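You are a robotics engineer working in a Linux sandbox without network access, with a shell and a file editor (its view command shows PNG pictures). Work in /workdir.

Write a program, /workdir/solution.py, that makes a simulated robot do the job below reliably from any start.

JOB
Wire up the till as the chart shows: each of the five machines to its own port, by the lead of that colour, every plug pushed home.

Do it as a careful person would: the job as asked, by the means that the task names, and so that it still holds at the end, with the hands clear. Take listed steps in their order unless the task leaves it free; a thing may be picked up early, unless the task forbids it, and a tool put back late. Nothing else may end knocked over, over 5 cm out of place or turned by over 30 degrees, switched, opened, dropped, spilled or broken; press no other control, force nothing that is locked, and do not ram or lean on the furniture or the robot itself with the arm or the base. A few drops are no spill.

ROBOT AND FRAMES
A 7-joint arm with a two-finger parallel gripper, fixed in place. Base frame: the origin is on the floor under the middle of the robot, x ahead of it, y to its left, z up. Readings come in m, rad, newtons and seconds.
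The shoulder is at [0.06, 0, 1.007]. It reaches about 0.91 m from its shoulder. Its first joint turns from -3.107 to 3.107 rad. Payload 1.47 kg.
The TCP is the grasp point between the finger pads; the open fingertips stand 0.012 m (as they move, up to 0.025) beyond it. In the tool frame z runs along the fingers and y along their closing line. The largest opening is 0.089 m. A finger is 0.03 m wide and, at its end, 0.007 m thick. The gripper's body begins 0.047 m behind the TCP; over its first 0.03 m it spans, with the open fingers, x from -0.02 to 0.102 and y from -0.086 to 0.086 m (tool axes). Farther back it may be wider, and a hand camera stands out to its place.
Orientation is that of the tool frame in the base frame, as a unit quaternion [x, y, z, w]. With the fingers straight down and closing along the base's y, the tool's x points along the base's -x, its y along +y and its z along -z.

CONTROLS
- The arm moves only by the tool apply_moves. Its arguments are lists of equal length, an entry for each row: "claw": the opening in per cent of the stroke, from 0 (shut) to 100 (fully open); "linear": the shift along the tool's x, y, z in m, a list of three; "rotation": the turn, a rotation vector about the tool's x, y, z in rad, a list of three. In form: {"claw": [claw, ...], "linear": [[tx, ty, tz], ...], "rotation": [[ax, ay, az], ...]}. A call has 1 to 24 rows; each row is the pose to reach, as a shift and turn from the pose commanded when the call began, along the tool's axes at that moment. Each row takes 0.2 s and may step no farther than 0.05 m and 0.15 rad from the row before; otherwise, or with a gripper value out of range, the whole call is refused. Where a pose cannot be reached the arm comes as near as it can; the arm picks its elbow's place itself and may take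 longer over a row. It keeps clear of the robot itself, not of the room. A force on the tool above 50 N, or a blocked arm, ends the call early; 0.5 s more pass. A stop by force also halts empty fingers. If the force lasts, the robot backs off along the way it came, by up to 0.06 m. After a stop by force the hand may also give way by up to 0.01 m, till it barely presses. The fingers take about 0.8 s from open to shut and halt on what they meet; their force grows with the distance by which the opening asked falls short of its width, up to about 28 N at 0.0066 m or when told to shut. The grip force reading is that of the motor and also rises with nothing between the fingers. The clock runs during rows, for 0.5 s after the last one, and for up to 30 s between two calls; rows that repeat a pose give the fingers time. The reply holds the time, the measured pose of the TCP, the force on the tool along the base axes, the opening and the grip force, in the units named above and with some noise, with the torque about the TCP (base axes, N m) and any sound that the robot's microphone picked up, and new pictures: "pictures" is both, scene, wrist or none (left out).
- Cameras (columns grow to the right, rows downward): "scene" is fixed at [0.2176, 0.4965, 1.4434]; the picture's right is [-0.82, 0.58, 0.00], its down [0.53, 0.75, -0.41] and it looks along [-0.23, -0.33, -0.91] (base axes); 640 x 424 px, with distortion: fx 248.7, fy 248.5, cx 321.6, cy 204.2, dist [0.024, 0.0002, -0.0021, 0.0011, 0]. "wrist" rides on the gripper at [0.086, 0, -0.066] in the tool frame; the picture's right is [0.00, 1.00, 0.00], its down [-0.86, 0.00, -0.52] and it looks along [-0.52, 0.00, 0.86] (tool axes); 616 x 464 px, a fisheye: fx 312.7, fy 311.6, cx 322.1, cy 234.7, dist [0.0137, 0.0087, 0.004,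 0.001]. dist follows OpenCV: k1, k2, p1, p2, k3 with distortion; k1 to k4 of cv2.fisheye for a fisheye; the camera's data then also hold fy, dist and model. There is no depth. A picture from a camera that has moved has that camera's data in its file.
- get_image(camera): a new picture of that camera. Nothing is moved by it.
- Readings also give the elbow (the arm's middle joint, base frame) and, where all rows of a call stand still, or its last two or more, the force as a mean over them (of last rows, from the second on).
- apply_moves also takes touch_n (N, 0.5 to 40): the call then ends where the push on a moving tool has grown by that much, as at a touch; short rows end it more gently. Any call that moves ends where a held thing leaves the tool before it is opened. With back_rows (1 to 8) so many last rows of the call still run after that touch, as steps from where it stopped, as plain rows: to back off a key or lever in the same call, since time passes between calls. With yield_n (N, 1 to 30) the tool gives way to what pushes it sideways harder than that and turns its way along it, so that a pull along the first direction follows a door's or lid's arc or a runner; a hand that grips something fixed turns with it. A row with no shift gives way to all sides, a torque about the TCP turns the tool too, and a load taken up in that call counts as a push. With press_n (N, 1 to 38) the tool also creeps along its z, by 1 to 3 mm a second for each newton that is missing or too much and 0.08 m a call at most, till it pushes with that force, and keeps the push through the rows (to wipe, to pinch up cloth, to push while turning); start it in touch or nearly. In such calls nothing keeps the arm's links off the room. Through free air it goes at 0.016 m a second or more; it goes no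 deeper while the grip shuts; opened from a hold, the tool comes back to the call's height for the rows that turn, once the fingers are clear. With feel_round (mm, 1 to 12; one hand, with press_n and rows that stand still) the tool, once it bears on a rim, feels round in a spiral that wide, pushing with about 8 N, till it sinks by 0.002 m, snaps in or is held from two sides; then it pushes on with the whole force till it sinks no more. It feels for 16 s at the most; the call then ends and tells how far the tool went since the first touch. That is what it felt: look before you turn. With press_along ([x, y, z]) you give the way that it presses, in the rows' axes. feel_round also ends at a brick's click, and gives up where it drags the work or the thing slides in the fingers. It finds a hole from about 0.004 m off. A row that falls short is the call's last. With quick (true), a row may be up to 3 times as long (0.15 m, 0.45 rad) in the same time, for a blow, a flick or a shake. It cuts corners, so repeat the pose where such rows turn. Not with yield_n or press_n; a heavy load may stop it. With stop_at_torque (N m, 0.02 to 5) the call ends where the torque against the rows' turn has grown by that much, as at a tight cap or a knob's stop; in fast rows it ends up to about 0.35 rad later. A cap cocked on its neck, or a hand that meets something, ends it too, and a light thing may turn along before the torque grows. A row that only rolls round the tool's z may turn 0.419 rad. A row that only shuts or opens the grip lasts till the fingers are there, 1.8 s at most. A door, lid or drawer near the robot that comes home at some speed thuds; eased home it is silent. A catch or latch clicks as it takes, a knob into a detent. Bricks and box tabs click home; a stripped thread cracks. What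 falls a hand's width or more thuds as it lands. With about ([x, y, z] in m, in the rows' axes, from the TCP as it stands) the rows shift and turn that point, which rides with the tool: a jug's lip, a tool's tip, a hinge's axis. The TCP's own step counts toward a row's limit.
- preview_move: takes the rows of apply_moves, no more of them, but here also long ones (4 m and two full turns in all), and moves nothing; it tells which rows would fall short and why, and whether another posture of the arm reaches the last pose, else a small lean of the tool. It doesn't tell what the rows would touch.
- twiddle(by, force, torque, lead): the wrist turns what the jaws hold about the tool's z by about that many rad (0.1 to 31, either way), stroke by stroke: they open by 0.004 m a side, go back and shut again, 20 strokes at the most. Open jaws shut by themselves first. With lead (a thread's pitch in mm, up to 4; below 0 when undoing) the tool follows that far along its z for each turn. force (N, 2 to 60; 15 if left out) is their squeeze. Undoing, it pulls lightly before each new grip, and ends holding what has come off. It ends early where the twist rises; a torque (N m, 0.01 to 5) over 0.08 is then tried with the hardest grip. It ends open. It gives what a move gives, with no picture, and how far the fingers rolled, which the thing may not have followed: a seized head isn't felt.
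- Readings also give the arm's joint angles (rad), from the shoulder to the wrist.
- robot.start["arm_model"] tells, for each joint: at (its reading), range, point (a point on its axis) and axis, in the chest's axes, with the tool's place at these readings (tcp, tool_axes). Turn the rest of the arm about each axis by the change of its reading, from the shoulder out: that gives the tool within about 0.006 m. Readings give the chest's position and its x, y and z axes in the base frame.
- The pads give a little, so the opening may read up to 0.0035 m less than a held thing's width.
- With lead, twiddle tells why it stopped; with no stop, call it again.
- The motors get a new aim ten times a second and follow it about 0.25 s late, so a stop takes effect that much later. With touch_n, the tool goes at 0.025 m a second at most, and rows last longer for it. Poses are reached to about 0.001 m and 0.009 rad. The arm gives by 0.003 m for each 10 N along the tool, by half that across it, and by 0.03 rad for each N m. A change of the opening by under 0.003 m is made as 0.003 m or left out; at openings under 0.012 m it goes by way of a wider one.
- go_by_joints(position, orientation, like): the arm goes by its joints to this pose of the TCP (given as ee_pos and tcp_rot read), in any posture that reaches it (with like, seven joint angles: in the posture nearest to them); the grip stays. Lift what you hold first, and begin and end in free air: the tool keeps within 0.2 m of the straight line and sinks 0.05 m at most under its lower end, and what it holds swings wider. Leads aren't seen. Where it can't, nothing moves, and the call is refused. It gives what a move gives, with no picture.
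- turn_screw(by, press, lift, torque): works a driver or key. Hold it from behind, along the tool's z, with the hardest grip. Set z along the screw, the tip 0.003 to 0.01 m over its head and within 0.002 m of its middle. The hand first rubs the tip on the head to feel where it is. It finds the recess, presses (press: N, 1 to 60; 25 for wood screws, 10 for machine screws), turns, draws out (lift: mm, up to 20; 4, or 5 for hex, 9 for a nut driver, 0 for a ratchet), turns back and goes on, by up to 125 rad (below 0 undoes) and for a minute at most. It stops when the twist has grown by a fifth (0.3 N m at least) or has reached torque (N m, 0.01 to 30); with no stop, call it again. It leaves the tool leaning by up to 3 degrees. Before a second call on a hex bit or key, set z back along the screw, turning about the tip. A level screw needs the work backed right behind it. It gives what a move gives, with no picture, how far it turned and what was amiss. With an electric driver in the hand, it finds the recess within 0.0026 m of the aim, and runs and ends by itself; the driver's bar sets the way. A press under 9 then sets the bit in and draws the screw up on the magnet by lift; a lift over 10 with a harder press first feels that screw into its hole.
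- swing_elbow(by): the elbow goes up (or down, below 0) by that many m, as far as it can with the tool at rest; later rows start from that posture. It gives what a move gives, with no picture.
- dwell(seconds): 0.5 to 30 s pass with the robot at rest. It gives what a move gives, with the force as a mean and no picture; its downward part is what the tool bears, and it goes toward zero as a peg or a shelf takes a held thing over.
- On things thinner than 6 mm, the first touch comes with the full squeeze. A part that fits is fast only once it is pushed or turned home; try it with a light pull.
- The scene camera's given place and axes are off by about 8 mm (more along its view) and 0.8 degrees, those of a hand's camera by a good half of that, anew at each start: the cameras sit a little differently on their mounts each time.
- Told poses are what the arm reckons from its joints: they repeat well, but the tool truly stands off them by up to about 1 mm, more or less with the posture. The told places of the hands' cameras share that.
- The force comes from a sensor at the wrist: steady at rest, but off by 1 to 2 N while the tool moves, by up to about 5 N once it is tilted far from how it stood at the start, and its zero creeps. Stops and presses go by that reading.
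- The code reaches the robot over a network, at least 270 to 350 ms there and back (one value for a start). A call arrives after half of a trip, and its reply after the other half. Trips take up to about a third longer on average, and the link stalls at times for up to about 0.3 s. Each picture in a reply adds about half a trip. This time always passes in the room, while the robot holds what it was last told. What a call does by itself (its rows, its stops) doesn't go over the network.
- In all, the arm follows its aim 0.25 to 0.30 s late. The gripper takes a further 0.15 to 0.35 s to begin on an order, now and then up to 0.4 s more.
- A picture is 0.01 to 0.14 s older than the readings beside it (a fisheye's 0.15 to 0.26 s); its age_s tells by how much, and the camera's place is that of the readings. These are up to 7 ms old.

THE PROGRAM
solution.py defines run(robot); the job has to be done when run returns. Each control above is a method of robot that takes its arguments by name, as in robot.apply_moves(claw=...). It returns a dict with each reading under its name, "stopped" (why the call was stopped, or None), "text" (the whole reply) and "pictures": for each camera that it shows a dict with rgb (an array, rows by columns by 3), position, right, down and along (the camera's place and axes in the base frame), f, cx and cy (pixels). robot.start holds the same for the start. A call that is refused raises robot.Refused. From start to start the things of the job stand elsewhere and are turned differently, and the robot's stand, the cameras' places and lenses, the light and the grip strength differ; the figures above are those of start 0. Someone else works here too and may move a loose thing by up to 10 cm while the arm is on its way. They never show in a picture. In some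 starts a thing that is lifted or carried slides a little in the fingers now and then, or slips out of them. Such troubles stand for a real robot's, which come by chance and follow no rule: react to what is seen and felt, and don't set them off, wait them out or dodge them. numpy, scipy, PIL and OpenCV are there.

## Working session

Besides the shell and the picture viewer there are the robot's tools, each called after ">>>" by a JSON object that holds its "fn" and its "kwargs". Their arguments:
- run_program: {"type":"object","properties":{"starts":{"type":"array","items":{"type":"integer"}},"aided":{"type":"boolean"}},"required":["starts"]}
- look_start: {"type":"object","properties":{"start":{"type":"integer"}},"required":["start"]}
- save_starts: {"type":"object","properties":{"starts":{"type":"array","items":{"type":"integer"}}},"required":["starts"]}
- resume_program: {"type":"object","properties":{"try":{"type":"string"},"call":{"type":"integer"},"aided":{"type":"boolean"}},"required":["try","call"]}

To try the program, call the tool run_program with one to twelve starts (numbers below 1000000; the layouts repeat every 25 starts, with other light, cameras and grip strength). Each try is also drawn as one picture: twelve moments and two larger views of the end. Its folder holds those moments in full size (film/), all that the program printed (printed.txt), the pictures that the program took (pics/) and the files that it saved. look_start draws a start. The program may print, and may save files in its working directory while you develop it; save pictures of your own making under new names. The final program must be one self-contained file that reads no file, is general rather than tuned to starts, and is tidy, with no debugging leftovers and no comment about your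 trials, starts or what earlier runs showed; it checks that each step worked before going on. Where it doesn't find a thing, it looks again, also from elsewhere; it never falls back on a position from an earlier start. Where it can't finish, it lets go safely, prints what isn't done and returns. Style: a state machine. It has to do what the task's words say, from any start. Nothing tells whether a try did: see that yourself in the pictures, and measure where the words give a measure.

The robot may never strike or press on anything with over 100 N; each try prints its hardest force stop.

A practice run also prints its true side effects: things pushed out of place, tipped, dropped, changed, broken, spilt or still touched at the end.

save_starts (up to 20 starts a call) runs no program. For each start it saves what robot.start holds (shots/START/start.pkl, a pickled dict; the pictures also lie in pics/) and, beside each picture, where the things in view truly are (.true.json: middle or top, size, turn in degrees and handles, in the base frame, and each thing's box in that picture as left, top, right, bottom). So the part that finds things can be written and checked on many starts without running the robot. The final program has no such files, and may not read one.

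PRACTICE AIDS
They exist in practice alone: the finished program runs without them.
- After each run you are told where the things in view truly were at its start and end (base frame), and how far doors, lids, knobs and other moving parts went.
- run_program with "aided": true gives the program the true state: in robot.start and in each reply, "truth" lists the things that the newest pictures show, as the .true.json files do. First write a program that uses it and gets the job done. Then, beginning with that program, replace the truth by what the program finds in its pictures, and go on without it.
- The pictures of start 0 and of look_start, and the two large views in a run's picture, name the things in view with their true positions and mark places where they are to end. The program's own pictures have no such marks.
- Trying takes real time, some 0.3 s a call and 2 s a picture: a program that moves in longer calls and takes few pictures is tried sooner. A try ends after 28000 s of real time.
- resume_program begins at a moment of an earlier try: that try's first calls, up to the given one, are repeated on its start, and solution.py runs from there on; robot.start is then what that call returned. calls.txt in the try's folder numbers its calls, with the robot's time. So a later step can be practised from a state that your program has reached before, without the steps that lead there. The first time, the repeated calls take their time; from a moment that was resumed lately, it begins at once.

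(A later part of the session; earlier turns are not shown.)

View /workdir/runs/014_start15/film.png

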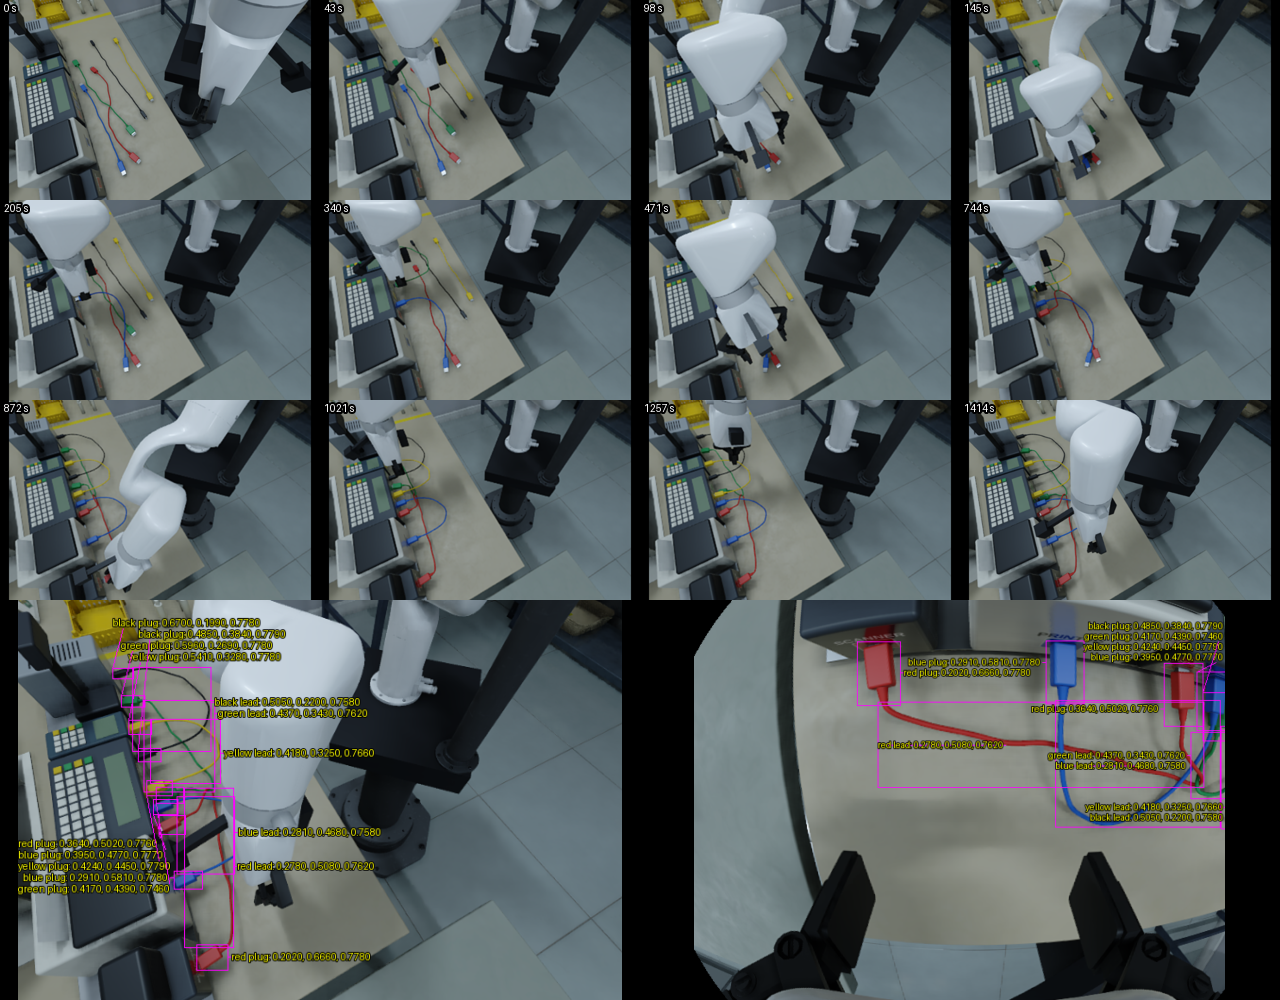

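```bash
cd /workdir && ls && wc -l geo.py see.py arm.py job.py dev.py && cat geo.py arm.py
```

```text
__pycache__
arm.py
cl.sh
cols.pkl
core.py
dev.py
exp3.py
exp4.py
geo.py
ins.py
job.py
lay.py
mk.sh
mont.py
old
pics
pr.sh
rows.pkl
runs
see.py
shots
show.py
solution.py
start0
t1.py
t10.py
t2.py
t3.py
t4.py
t5.py
t6.py
t7.py
t8.py
t9.py
v
  270 geo.py
  201 see.py
   81 arm.py
  412 job.py
   68 dev.py
 1032 total
"""Wires up the till: plugs each lead into its machine and into the till's port of the same colour.

Places are given in the frame of the machine row: s runs along it to the left, d out from its face
towards the robot, h up from the table. A pose is (s, d, h, yaw, lean, roll); yaw 0 faces the machines.
"""
from collections import Counter, namedtuple
from itertools import product

import cv2
import numpy as np
from scipy.optimize import least_squares
from scipy.spatial.transform import Rotation

UP = np.array([0.0, 0.0, 1.0])
OUT = np.array([0.0, 1.0, 0.0])

# The equipment. A port's shade is that of its machine's face; its lean lets the hand clear the machine.
Port = namedtuple("Port", "machine colour s shade lean")
PORTS = [Port("scanner", "red", 0.315, 0.15, 0.55), Port("printer", "blue", 0.190, 0.6, 0.38),
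         Port("till", "red", 0.086, 0.15, 0.2), Port("till", "blue", 0.043, 0.15, 0.12),
         Port("till", "yellow", 0.0, 0.15, 0.12), Port("till", "green", -0.043, 0.15, 0.12),
         Port("till", "black", -0.086, 0.15, 0.12), Port("card reader", "yellow", -0.165, 0.2, 0.12),
         Port("display", "green", -0.2525, 0.15, 0.42), Port("battery", "black", -0.348, 0.45, 0.3)]
Lead = namedtuple("Lead", "length width nose socket paint")
LEADS = {"red": Lead(0.424, 0.018, 0.009, (0.0135, 0.006), (0.7, 0.12, 0.1)),
         "blue": Lead(0.346, 0.016, 0.013, (0.013, 0.009), (0.12, 0.25, 0.7)),
         "yellow": Lead(0.360, 0.018, 0.009, (0.0135, 0.006), (0.75, 0.62, 0.08)),
         "green": Lead(0.405, 0.021, 0.009, (0.0155, 0.006), (0.1, 0.5, 0.22)),
         "black": Lead(0.457, 0.012, 0.010, (0.005, 0.005), (0.12, 0.12, 0.12))}
PORT_HEIGHT = 0.038
PLUG_LENGTH, PLUG_HEIGHT, SLEEVE_WIDTH = 0.030, 0.012, 0.008
USUAL_TABLE_HEIGHT = 0.74
# Boxes round the machines and their rail: least and greatest s, d and h.
MACHINES = [(0.28, 0.35, -0.12, 0.0, 0.0, 0.08), (0.285, 0.345, -0.10, -0.027, 0.0, 0.138),
            (0.13, 0.25, -0.16, 0.0, 0.0, 0.112), (0.135, 0.245, -0.16, -0.012, 0.0, 0.12),
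            (-0.11, 0.11, -0.16, 0.0, 0.0, 0.076), (-0.2, -0.13, -0.16, 0.0, 0.0, 0.066),
            (-0.287, -0.218, -0.1, 0.0, 0.0, 0.066), (-0.305, -0.2, -0.1, -0.055, 0.0, 0.225),
            (-0.39, -0.307, -0.16, 0.0, 0.0, 0.116), (-0.41, 0.38, -0.17, 0.003, 0.0, 0.007)]

# The hand.
STROKE = 0.089
FINGER_TIP, FINGER_WIDTH, FINGER_THICKNESS = 0.025, 0.030, 0.007
CAMERA = np.array([0.086, 0.0, -0.066])
FINGERS_DOWN = np.array([[0.0, -1.0, 0.0], [-1.0, 0.0, 0.0], [0.0, 0.0, -1.0]])


# ---------------------------------------------------------------- geometry

def rot(vector):
    return Rotation.from_rotvec(vector).as_matrix()


def rotvec(matrix):
    return Rotation.from_matrix(matrix).as_rotvec()


def wrap(angle):
    return (angle + np.pi) % (2 * np.pi) - np.pi


def heading(yaw):
    return np.array([np.sin(yaw), -np.cos(yaw), 0.0])


def yaw_of(vector):
    return np.arctan2(vector[0], -vector[1])


def tool_axes(yaw, lean, roll):
    """The camera's side of the hand looks along yaw; lean tips the fingers that way, roll to the left of it."""
    return Rotation.from_euler("ZYX", [yaw, -roll, -lean]).as_matrix() @ FINGERS_DOWN


def pose_placing(point, place, yaw, lean=0.0, roll=0.0):
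    """The pose that brings a point of the hand (tool frame) to a place."""
    return np.r_[place - tool_axes(yaw, lean, roll) @ point, yaw, lean, roll]


def shifted(pose, shift):
    return np.r_[pose[:3] + shift, pose[3:]]


def distance(a, b):
    return np.linalg.norm(a[..., :2] - b[..., :2], axis=-1)


def port_place(port):
    return np.array([port.s, 0.0, PORT_HEIGHT])


def partner(port):
    return next(other for other in PORTS if other.colour == port.colour and other != port)


def seated_box(port):
    """The box round a plug in this port."""
    half = LEADS[port.colour].width / 2
    return port.s - half, port.s + half, 0.0, PLUG_LENGTH + 0.005, PORT_HEIGHT - PLUG_HEIGHT / 2, PORT_HEIGHT + PLUG_HEIGHT / 2


class Row:
    """Where the machine row stands in the base frame."""

    def __init__(self, x, y, z, yaw):
        self.origin, self.yaw = np.array([x, y, z]), yaw
        self.axes = rot(UP * (yaw + np.pi / 2))

    def to_base(self, p, R):
        return self.origin + self.axes @ p, self.axes @ R

    def from_base(self, p, R):
        return self.axes.T @ (p - self.origin), self.axes.T @ R


BASE = Row(0.0, 0.0, USUAL_TABLE_HEIGHT, -np.pi / 2)


def hand_parts(opening):
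    """The hand as convex parts, each a list of corners in the tool frame."""
    def prism(x0, x1, outline):
        return np.array([(x, y, z) for x in (x0, x1) for y, z in outline])

    parts = [prism(-0.027, 0.027, [(-0.053, -0.047), (0.053, -0.047), (-0.053, -0.08), (0.053, -0.08)]),
             prism(-0.038, 0.038, [(-0.053, -0.09), (0.053, -0.09), (-0.055, -0.19), (0.055, -0.19)]),
             prism(-0.061, -0.03, [(-0.02, -0.08), (0.02, -0.08), (-0.02, -0.12), (0.02, -0.12)]),
             prism(0.07, 0.103, [(-0.017, -0.047), (0.017, -0.047), (-0.017, -0.095), (0.017, -0.095)])]
    rise = 0.013 * (opening / STROKE) ** 3
    finger = [(0.015, [(0, FINGER_TIP), (0.007, FINGER_TIP), (0, 0.008), (0.007, 0.008)]),
              (0.016, [(0, 0.008), (0.013, 0.008), (0, -0.03), (0.018, -0.02)]),
              (0.012, [(0.018, -0.02), (0.052, -0.04), (0.052, -0.056), (0.0, -0.05)])]
    for side in (1, -1):
        for x, outline in finger:
            parts.append(prism(-x, x, [(side * (opening / 2 + y), z - rise) for y, z in outline]))
    return parts


def clearance(pose, opening, boxes):
    """How far the hand keeps from these boxes."""
    shares = np.linspace(0, 1, 7)[:, None, None]
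    i, j = np.triu_indices(8, 1)
    points = np.concatenate([(part[i] * shares + part[j] * (1 - shares)).reshape(-1, 3) for part in hand_parts(opening)])
    points, boxes = (pose[:3] + points @ tool_axes(*pose[3:]).T)[:, None], np.array(boxes)
    return np.maximum(boxes[:, 0::2] - points, points - boxes[:, 1::2]).max(2).min()


# ---------------------------------------------------------------- finding the row

class View:
    """A picture of the wrist camera. mount is the camera's shift and turn from its told place."""

    def __init__(self, reply, row, mount):
        picture = reply["pictures"]["wrist"]
        self.rgb, self.opening = picture["rgb"], reply["grip_width"]
        axes = np.stack([picture["right"], picture["down"], picture["along"]], 1)
        self.told = np.array(picture["position"]), Rotation.from_matrix(axes).as_matrix()
        self.told_tool = np.array(reply["ee_pos"]), Rotation.from_quat(reply["tcp_rot"]).as_matrix()
        self.f, self.c = np.array([picture["f"], picture["fy"]]), np.array([picture["cx"], picture["cy"]])
        self.k = np.array(picture["dist"])
        self.place(row, mount)

    def place(self, row, mount):
        p, R = self.told
        self.p, self.R = row.from_base(p + R @ mount[:3], R @ rot(mount[3:]))
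        self.tool = row.from_base(*self.told_tool)

    def stretch(self, angle):
        a, k = angle * angle, self.k
        return 1 + a * (k[0] + a * (k[1] + a * (k[2] + a * k[3])))

    def project(self, points):
        local = (points - self.p) @ self.R
        radius = np.maximum(np.hypot(local[..., 0], local[..., 1]), 1e-9)
        angle = np.arctan2(radius, local[..., 2])
        return local[..., :2] * (angle * self.stretch(angle) / radius)[..., None] * self.f + self.c

    def ray(self, pixel):
        offset = (pixel - self.c) / self.f
        angle = radius = max(np.linalg.norm(offset), 1e-9)
        for _ in range(8):
            angle = radius / self.stretch(angle)
        return self.R @ np.r_[offset * np.sin(angle) / radius, np.cos(angle)]

    def sample(self, image, points, interpolation=cv2.INTER_LINEAR):
        pixels = self.project(points).astype(np.float32)
        return cv2.remap(image, pixels[..., 0], pixels[..., 1], interpolation)


def coloured_spots(view):
    """Yields the colour and place of each small coloured patch, supposing it to lie at the ports' height."""
    h, s, v = np.moveaxis(cv2.cvtColor(view.rgb, cv2.COLOR_RGB2HSV).astype(int), -1, 0)
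    masks = {"red": (s > 100) & ((h < 9) | (h > 168)), "yellow": (s > 110) & (h > 17) & (h < 36),
             "green": (s > 95) & (h > 50) & (h < 87), "blue": (s > 115) & (h > 101) & (h < 122)}
    for colour, mask in masks.items():
        mask = cv2.morphologyEx((mask & (v > 35)).astype(np.uint8), cv2.MORPH_CLOSE, np.ones((3, 3), np.uint8))
        _, _, stats, centres = cv2.connectedComponentsWithStats(mask)
        for stat, centre in zip(stats[1:], centres[1:]):
            ray = view.ray(centre)
            if stat[4] >= 6 and ray[2] < -0.3:
                depth = (PORT_HEIGHT - view.p[2]) / ray[2]
                if max(stat[2:4]) * depth / view.f[0] < 0.05:
                    yield colour, (view.p + ray * depth)[:2]


def spot_row(view):
    """The row whose ports best fit the coloured spots in a view placed in the base's axes, and about how many fit."""
    found = list(coloured_spots(view))
    best, best_score = None, 0.0
    if not found:
        return best, best_score
    spots, along = np.array([place for _, place in found]), np.array([port.s for port in PORTS])
    alike = np.array([[colour == port.colour for port in PORTS] for colour, _ in found])
    pairs = np.argwhere(alike)
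    for i, a in pairs:
        for j, b in pairs:
            span, line = along[a] - along[b], spots[i] - spots[j]
            if span < 0.08 or abs(np.hypot(*line) - span) > 0.006 + 0.04 * span:
                continue
            left = line / np.hypot(*line)
            origin = (spots[i] + spots[j] - left * (along[a] + along[b])) / 2
            miss = np.linalg.norm(spots[:, None] - (origin + along[:, None] * left), axis=2)
            score = np.exp(-0.5 * (np.where(alike, miss, 1.0).min(0) / 0.008) ** 2).sum()
            if score > best_score and 0.3 < origin @ [left[1], -left[0]] < 0.9:
                best, best_score = Row(*origin, USUAL_TABLE_HEIGHT, np.arctan2(-left[0], left[1])), score
    return best, best_score


def match_port(view, port, search):
    """The pixel where a port shows, within search (m) of where it is expected, or None."""
    cell, lead, guess = 0.00025, LEADS[port.colour], port_place(port)
    depth, pixel = np.linalg.norm(guess - view.p), view.project(guess)
    if (pixel < 20).any() or (pixel > np.array(view.rgb.shape[1::-1]) - 20).any() or view.p[1] < 0.33 * depth:
        return None
    n = int(search / cell)
    S, H = np.meshgrid(np.arange(-72 - n, 73 + n) * cell, np.arange(-54 - n, 55 + n) * cell)
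    pattern = np.full((109, 145, 3), port.shade, np.float32)
    for (w, h), paint in (((0.029, 0.023), (0.7,) * 3), ((0.0266, 0.0206), lead.paint), (lead.socket, (0.08,) * 3)):
        cover = np.clip(0.5 - np.maximum(abs(S) - w / 2, abs(H) - h / 2) / cell, 0, 1)[n:-n, n:-n, None]
        pattern += (cover * (paint - pattern)).astype(np.float32)
    pattern = cv2.GaussianBlur(pattern, (0, 0), max(1.0, 0.9 * depth / view.f[0] / cell))
    patch = view.sample(view.rgb, guess + np.stack([S, 0 * S, H], -1), cv2.INTER_CUBIC).astype(np.float32) / 255
    score = cv2.matchTemplate(*(a - cv2.GaussianBlur(a, (0, 0), 10) for a in (patch, pattern)), cv2.TM_CCOEFF_NORMED)
    r, c = np.unravel_index(score.argmax(), score.shape)
    if score[r, c] < 0.7 or not (0 < r < 2 * n and 0 < c < 2 * n):
        return None
    ds, dh = (0.5 * (a - b) / (a - 2 * top + b) for a, top, b in (score[r, c - 1:c + 2], score[r - 1:r + 2, c]))
    return view.project(guess + cell * np.array([c - n + ds, 0, r - n + dh]))


def calibrate(views, row, mount, height_doubt, searches):
    """Fits the row's place and the camera's mount to the ports seen. Gives None where too few of them fit."""
    x, height = np.r_[mount, row.origin, row.yaw], row.origin[2]

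    def misfit(x):
        for view in views:
            view.place(Row(*x[6:]), x[:6])
        errors = [view.project(port_place(port)) - pixel for view, port, pixel in seen]
        return np.concatenate(errors + [x[:3] / 0.01, x[3:6] / 0.02, [(x[8] - height) / height_doubt]])

    for search in searches:
        seen = []
        misfit(x)
        sightings = [(view, port, match_port(view, port, search)) for view in views for port in PORTS]
        seen = [sighting for sighting in sightings if sighting[2] is not None]
        if len(seen) < 10:
            return None
        x = least_squares(misfit, x, loss="soft_l1", f_scale=0.5, x_scale=0.001).x
    if np.median(abs(misfit(x))) > 0.6 or len({port for _, port, _ in seen}) < 7:
        return None
    return Row(*x[6:]), x[:6]


# ---------------------------------------------------------------- the arm

class Arm:
    """The robot, moved and read in the row's frame."""

    def __init__(self, robot):
        self.robot, self.reply = robot, robot.start
        self.row, self.mount = BASE, np.zeros(6)
        self.shoulder = np.array(robot.start["arm_model"]["point"][0]) + robot.start["chest position"]
        self.claw = 100.0

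    def bearing(self, place):
        """The yaw in which a place lies from the shoulder."""
        return yaw_of(place - self.row.from_base(self.shoulder, np.eye(3))[0])

    def unwound(self, yaw, place):
        """The same yaw, counted so that the wrist's last joint stays within its range at that place."""
        return self.bearing(place) + wrap(yaw - self.bearing(place))

    @property
    def tool(self):
        return self.row.from_base(np.array(self.reply["ee_pos"]), Rotation.from_quat(self.reply["tcp_rot"]).as_matrix())

    @property
    def pose(self):
        p, R = self.tool
        yaw, roll, lean = Rotation.from_matrix(R @ FINGERS_DOWN.T).as_euler("ZYX")
        return np.r_[p, self.unwound(yaw, p), -lean, -roll]

    @property
    def force(self):
        return self.row.axes.T @ self.reply.get("mean force", self.reply["force"])

    def jump(self, pose):
        """Goes to a pose by the joints, into the posture with the elbow up."""
        p, R = self.row.to_base(pose[:3], tool_axes(*pose[3:]))
        bearing = self.bearing(pose[:3])
        like = [wrap(self.row.yaw + bearing), 0.3, 0.0, 2.0, 0.0, 0.9, bearing - pose[3]]
        self.reply = self.robot.go_by_joints(position=p.tolist(), orientation=Rotation.from_matrix(R).as_quat().tolist(), like=like)

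    def move(self, *poses, step=0.035, rest=1, **options):
        """Goes through the poses and tells whether it got to the last one."""
        path, last = [], self.pose
        for pose in poses:
            change = pose - last
            rows = int(max(np.linalg.norm(change[:3]) / step, np.linalg.norm(change[3:]) / 0.12)) + 1
            path += [last + change * k / rows for k in range(1, rows + 1)]
            last = pose
        path += [last] * rest
        while path:
            part, path = (path[:20], path[20:]) if len(path) > 24 else (path, [])
            p, R = self.tool
            self.reply = self.robot.apply_moves(
                claw=[self.claw] * len(part), linear=[(R.T @ (pose[:3] - p)).tolist() for pose in part],
                rotation=[rotvec(R.T @ tool_axes(*pose[3:])).tolist() for pose in part], **options)
            if self.reply["stopped"] or "out of reach" in self.reply["text"]:
                return False
        return True

    def stand(self, rows, shift=np.zeros(3), **options):
        linear = (self.tool[1].T @ shift).tolist()
        self.reply = self.robot.apply_moves(claw=[self.claw] * rows, linear=[linear] * rows, rotation=[[0, 0, 0]] * rows, **options)

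    def aim_fingers(self, opening):
        """Sets the opening that the fingers take during the next move."""
        self.claw = 100 * opening / STROKE

    def set_fingers(self, opening):
        self.aim_fingers(opening)
        self.stand(4)

    def push(self, newtons, shift=np.zeros(3)):
        """Pushes towards the machines and tells whether something snapped."""
        self.stand(8, shift, press_n=newtons, press_along=(self.tool[1].T @ -OUT).tolist())
        return "snap" in self.reply["text"]

    def look(self):
        self.reply = {**self.reply, **self.robot.get_image(camera="wrist")}
        return View(self.reply, self.row, self.mount)
```

```bash
cd /workdir && cat see.py
```

```text
# ---------------------------------------------------------------- finding plugs and cables

CELL, CABLE_STEP = 0.001, 0.006
CORNER = np.array([-0.52, -0.03])
GRID = np.stack(np.meshgrid(CORNER[0] + CELL * np.arange(1000), CORNER[1] + CELL * np.arange(380), [0.0], indexing="ij"), -1)[:, :, 0]
TABLE, UNSEEN = "table", "unseen"
CODES = {name: code for code, name in enumerate([UNSEEN, TABLE, *LEADS])}
# Each paint's direction in log(red / green) and log(blue / green), counted from the table's colour, and its least strength.
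HUES = {"red": ((0.995, 0.1), 0.27), "blue": ((-0.7, 0.715), 0.45), "yellow": ((0.05, -1.0), 0.27), "green": ((-0.96, -0.29), 0.25)}
Plug = namedtuple("Plug", "colour place yaw pitch score")


def cell_of(place):
    return np.clip(np.rint((place[..., :2] - CORNER) / CELL).astype(int), 0, np.array(GRID.shape[:2]) - 1)


def disc(radius):
    return cv2.getStructuringElement(cv2.MORPH_ELLIPSE, (2 * radius + 1,) * 2)


def unhidden(view):
    """The part of the picture that the hand leaves free."""
    free = np.zeros(view.rgb.shape[:2], np.uint8)
    cv2.circle(free, np.rint(view.c).astype(int).tolist(), int(1.05 * view.f[0]), 1, -1)
    p, R = view.tool
    for part in hand_parts(view.opening)[4:]:
        cv2.fillConvexPoly(free, cv2.convexHull(np.rint(view.project(p + part @ R.T)).astype(np.int32)), 0)
    free[-20:] = 0
    return cv2.erode(free, disc(4), borderValue=0)


class Map:
    """What a view shows at a level above the table, cell by cell: a lead's colour, the table, or nothing."""

    def __init__(self, view, level=PLUG_HEIGHT / 2):
        self.eye, self.level = view.p, level
        points = GRID + level * UP
        s, d = GRID[..., 0], GRID[..., 1]
        seen = (view.sample(unhidden(view), points, cv2.INTER_NEAREST) > 0) & (d > 0.005)
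        seen &= np.linalg.norm(points - view.p, axis=2) < 1.9 * (view.p[2] - level)
        light = np.log(cv2.GaussianBlur(view.sample(view.rgb, points).astype(np.float32), (0, 0), 0.6) + 8)
        light -= np.median(light[seen & (abs(s) < 0.4) & (d < 0.28)], axis=0)
        tint = light[..., (0, 2)] - light[..., 1:2]
        bright = light.mean(2)
        self.codes = np.full(seen.shape, CODES[TABLE], np.uint8)
        for colour, (hue, least) in HUES.items():
            self.codes[tint @ hue > np.maximum(least, 0.88 * np.linalg.norm(tint, axis=2))] = CODES[colour]
        plain = self.codes == CODES[TABLE]
        ground = np.where(seen & plain & (bright > -0.7), bright, 0.0)
        dark = cv2.medianBlur(np.clip(128 + 100 * ground, 0, 255).astype(np.uint8), 45) / 100 - 1.28 - bright
        black = (cv2.erode(plain.astype(np.uint8), disc(2)) > 0) & (dark > 0.15) & (dark + tint @ (-1.2, 1.8) > 0.62)
        self.codes[black | plain & (dark > 0.6) & (cv2.dilate(black.astype(np.uint8), disc(2)) > 0)] = CODES["black"]
        bare = seen & (np.linalg.norm(tint, axis=2) < 0.08) & (bright > -0.6)
        _, parts, stats, _ = cv2.connectedComponentsWithStats(cv2.morphologyEx(bare.astype(np.uint8), cv2.MORPH_OPEN, disc(4)))
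        top = np.isin(parts, np.unique(parts[(parts > 0) & (abs(s) < 0.39) & (d < 0.29)]))
        hull = cv2.convexHull(np.argwhere(top | (abs(s) < 0.39) & (d < 0.28))[:, ::-1].astype(np.int32))
        self.codes[~seen | (cv2.fillConvexPoly(np.zeros(seen.shape, np.uint8), hull, 1) == 0)] = CODES[UNSEEN]

    def at(self, places):
        cells = cell_of(places)
        return self.codes[cells[..., 0], cells[..., 1]]

    def shadow_of(self, points):
        """Where points above or below the level show on it."""
        return self.eye + (points - self.eye) * ((self.level - self.eye[2]) / (points[:, 2] - self.eye[2]))[:, None]

    def blot(self, box):
        """Marks what a box hides as unseen."""
        corners = np.array([(s, d, h) for s in box[0:2] for d in box[2:4] for h in box[4:6]])
        outline = cv2.convexHull(cell_of(self.shadow_of(corners))[:, ::-1].astype(np.int32))
        cv2.fillConvexPoly(self.codes, outline, CODES[UNSEEN])
        cv2.polylines(self.codes, [outline], True, CODES[UNSEEN], 4)

    def fill_in(self, other):
        self.codes = np.where(self.codes == CODES[UNSEEN], other.codes, self.codes)

    def match(self, plug, reach):
        """How well a plug's outline fits the cells of its colour, for each shift by up to reach cells."""
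        half, size, width = 40, 81, LEADS[plug.colour].width
        i, j = cell_of(plug.place)
        patch = np.pad(self.codes, half + reach)[i:i + size + 2 * reach, j:j + size + 2 * reach]
        axes = tool_axes(plug.yaw, plug.pitch, 0.0)

        def outline(back, front, across, high):
            corners = np.array([(a, b, c) for a in (back, front) for b in (-across / 2, across / 2) for c in (-high / 2, high / 2)])
            cells = (self.shadow_of(plug.place + corners @ axes.T) - plug.place)[:, 1::-1] / CELL + half
            fine = cv2.fillConvexPoly(np.zeros((4 * size, 4 * size), np.float32), cv2.convexHull(np.rint(4 * cells + 1.5).astype(np.int32)), 1.0)
            return cv2.resize(fine, (size, size), interpolation=cv2.INTER_AREA)

        body = outline(-PLUG_LENGTH / 2, PLUG_LENGTH / 2, width, PLUG_HEIGHT - 0.002)
        tail = outline(-0.038, -0.019, 0.002, 0.002)
        rim = cv2.dilate(body, disc(4)) * (1 - body) * (1 - outline(-0.03, 0.0, 0.009, 0.006))
        weight = 0.85 * (body - rim) / (body.sum() + rim.sum()) + 0.15 * tail / tail.sum()
        evidence = (patch == CODES[plug.colour]).astype(np.float32) - (patch == CODES[TABLE])
        return cv2.matchTemplate(evidence, weight, cv2.TM_CCORR)

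    def plugs(self, colour):
        """The plugs of a colour, supposing them to lie flat on the table."""
        mask = cv2.morphologyEx((self.codes == CODES[colour]).astype(np.uint8), cv2.MORPH_CLOSE, disc(2))
        _, _, stats, centres = cv2.connectedComponentsWithStats(cv2.morphologyEx(mask, cv2.MORPH_OPEN, disc(4)))
        found = []
        for stat, centre in zip(stats[1:], centres[1:]):
            if 100 < stat[4] < 1500:
                rough = fit_plug([self], colour, CORNER + centre[::-1] * CELL, 12, np.arange(-np.pi, np.pi, np.pi / 12))
                found.append(fit_plug([self], colour, rough.place, 3, rough.yaw + np.arange(-0.21, 0.22, 0.03)))
        return [plug for plug in found if plug.score > 0.45]

    def cable(self, plug):
        """Points along the cable behind a plug, each with the yaw that leads back towards the plug."""
        own = cv2.blur((self.codes == CODES[plug.colour]).astype(np.float32), (3, 3))
        turns, ahead = np.linspace(-0.4, 0.4, 17), np.arange(1, 21)[:, None] * CELL
        place, yaw, points = plug.place - heading(plug.yaw) * PLUG_LENGTH / 2, plug.yaw, []
        while len(points) < 50:
            support = [own[tuple(cell_of(place - ahead * heading(yaw + turn)).T)].mean() - 0.1 * abs(turn) for turn in turns]
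            if max(support) < 0.15 and len(points) > 4:
                break
            yaw += turns[np.argmax(support)]
            place = place - CABLE_STEP * heading(yaw)
            points.append((place, yaw))
        return points

    def crowded(self, colour, place, yaw, length, width):
        """Whether another lead shows where the fingers would stand, on either side of a thing of this length and width."""
        beside = width / 2 + np.arange(0, 14) * CELL
        a, b = np.meshgrid(np.arange(-length / 2, length / 2, CELL), np.r_[-beside, beside])
        codes = self.at(place + a[..., None] * heading(yaw) + b[..., None] * heading(yaw + np.pi / 2))
        return ((codes > CODES[TABLE]) & (codes != CODES[colour])).sum() > 20

    def free_spot(self, near, colour=TABLE, allowed=True):
        """A place with room round it, close to near. Only the given colour may lie there."""
        free = (self.codes == CODES[TABLE]) | (self.codes == CODES[colour])
        room = cv2.distanceTransform(cv2.morphologyEx(free.astype(np.uint8), cv2.MORPH_CLOSE, disc(1)), cv2.DIST_L2, 3) * CELL
        allowed = allowed & (abs(GRID[..., 0] + 0.02) < 0.38) & (abs(GRID[..., 1] - 0.165) < 0.08)
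        merit = np.minimum(room, 0.038) - 0.12 * distance(GRID, near) - 1.0 * ~allowed
        return GRID[np.unravel_index(merit.argmax(), merit.shape)]

    def seat_gap(self, port):
        """How far the plug in a port stands out from home, or None if there is no plug. For a map at the ports' level."""
        i, j = cell_of(np.array([port.s, 0.0]))
        widths = (self.codes[i - 18:i + 19, j:j + 60] == CODES[port.colour]).sum(0)
        body = np.percentile(widths[17:28], 75)
        if body < 0.85 * LEADS[port.colour].width / CELL:
            return None
        # The plug's back is where the width drops to that of the cable's sleeve.
        wide = np.clip((widths[27:48] - SLEEVE_WIDTH / CELL) / (body - SLEEVE_WIDTH / CELL) * 2 - 0.5, 0, 1)
        gap = (26.5 + np.maximum.accumulate(wide[::-1]).sum()) * CELL - PLUG_LENGTH
        return gap if gap < LEADS[port.colour].nose else None


def fit_plug(maps, colour, guess, reach, yaws, pitches=(0.0,), lifts=(0.0,)):
    """The plug near a guess that best fits the maps. Its pitch raises its nose; its lift is that off the table."""
    fits = []
    for yaw, pitch, lift in product(yaws, pitches, lifts):
        height = lift + (PLUG_HEIGHT * np.cos(pitch) + PLUG_LENGTH * abs(np.sin(pitch))) / 2
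        plug = Plug(colour, GRID[tuple(cell_of(guess))] + UP * height, yaw, pitch, None)
        scores = np.mean([table.match(plug, reach) for table in maps], axis=0)
        shift = np.array(np.unravel_index(scores.argmax(), scores.shape)) - reach
        fits.append(plug._replace(place=plug.place + np.r_[shift * CELL, 0], score=scores.max()))
    return max(fits, key=lambda plug: plug.score - 0.06 * abs(plug.pitch))


class Scene:
    """What some views show: the gap of each plug in a port, the loose plugs by colour, and a map of the table."""

    def __init__(self, views, ports):
        self.views, self.gaps = views, {}
        raised = [Map(view, PORT_HEIGHT) for view in views] if ports else []
        for port in ports:
            near = sorted((m for m in raised if abs(m.eye[0] - port.s) < 0.21), key=lambda m: np.linalg.norm(m.eye - port_place(port)))
            gaps = [gap for gap in (m.seat_gap(port) for m in near) if gap is not None]
            if gaps:
                self.gaps[port] = gaps[0]
        maps = [self.map_of(view) for view in views]
        self.loose = {colour: self.best_plugs(maps, colour) for colour in LEADS}
        self.table = maps[0]
        self.table.codes = np.max([table.codes for table in maps], axis=0)

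    def map_of(self, view):
        """A map of the table without the plugs that sit in ports."""
        table = Map(view)
        for port in self.gaps:
            table.blot(seated_box(port))
        return table

    def free_ends(self, colour):
        return sum(port.colour == colour and port not in self.gaps for port in PORTS)

    def best_plugs(self, maps, colour):
        if not self.free_ends(colour):
            return []
        sightings = [(plug.score - 0.5 * distance(plug.place, table.eye), plug) for table in maps for plug in table.plugs(colour)]
        plugs = []
        for _, plug in sorted(sightings, key=lambda sighting: -sighting[0]):
            if all(distance(plug.place, other.place) > 0.025 for other in plugs):
                plugs.append(plug)
        return plugs[:self.free_ends(colour)]

    def obstacles(self):
        return MACHINES + [seated_box(port) for port in self.gaps]
```

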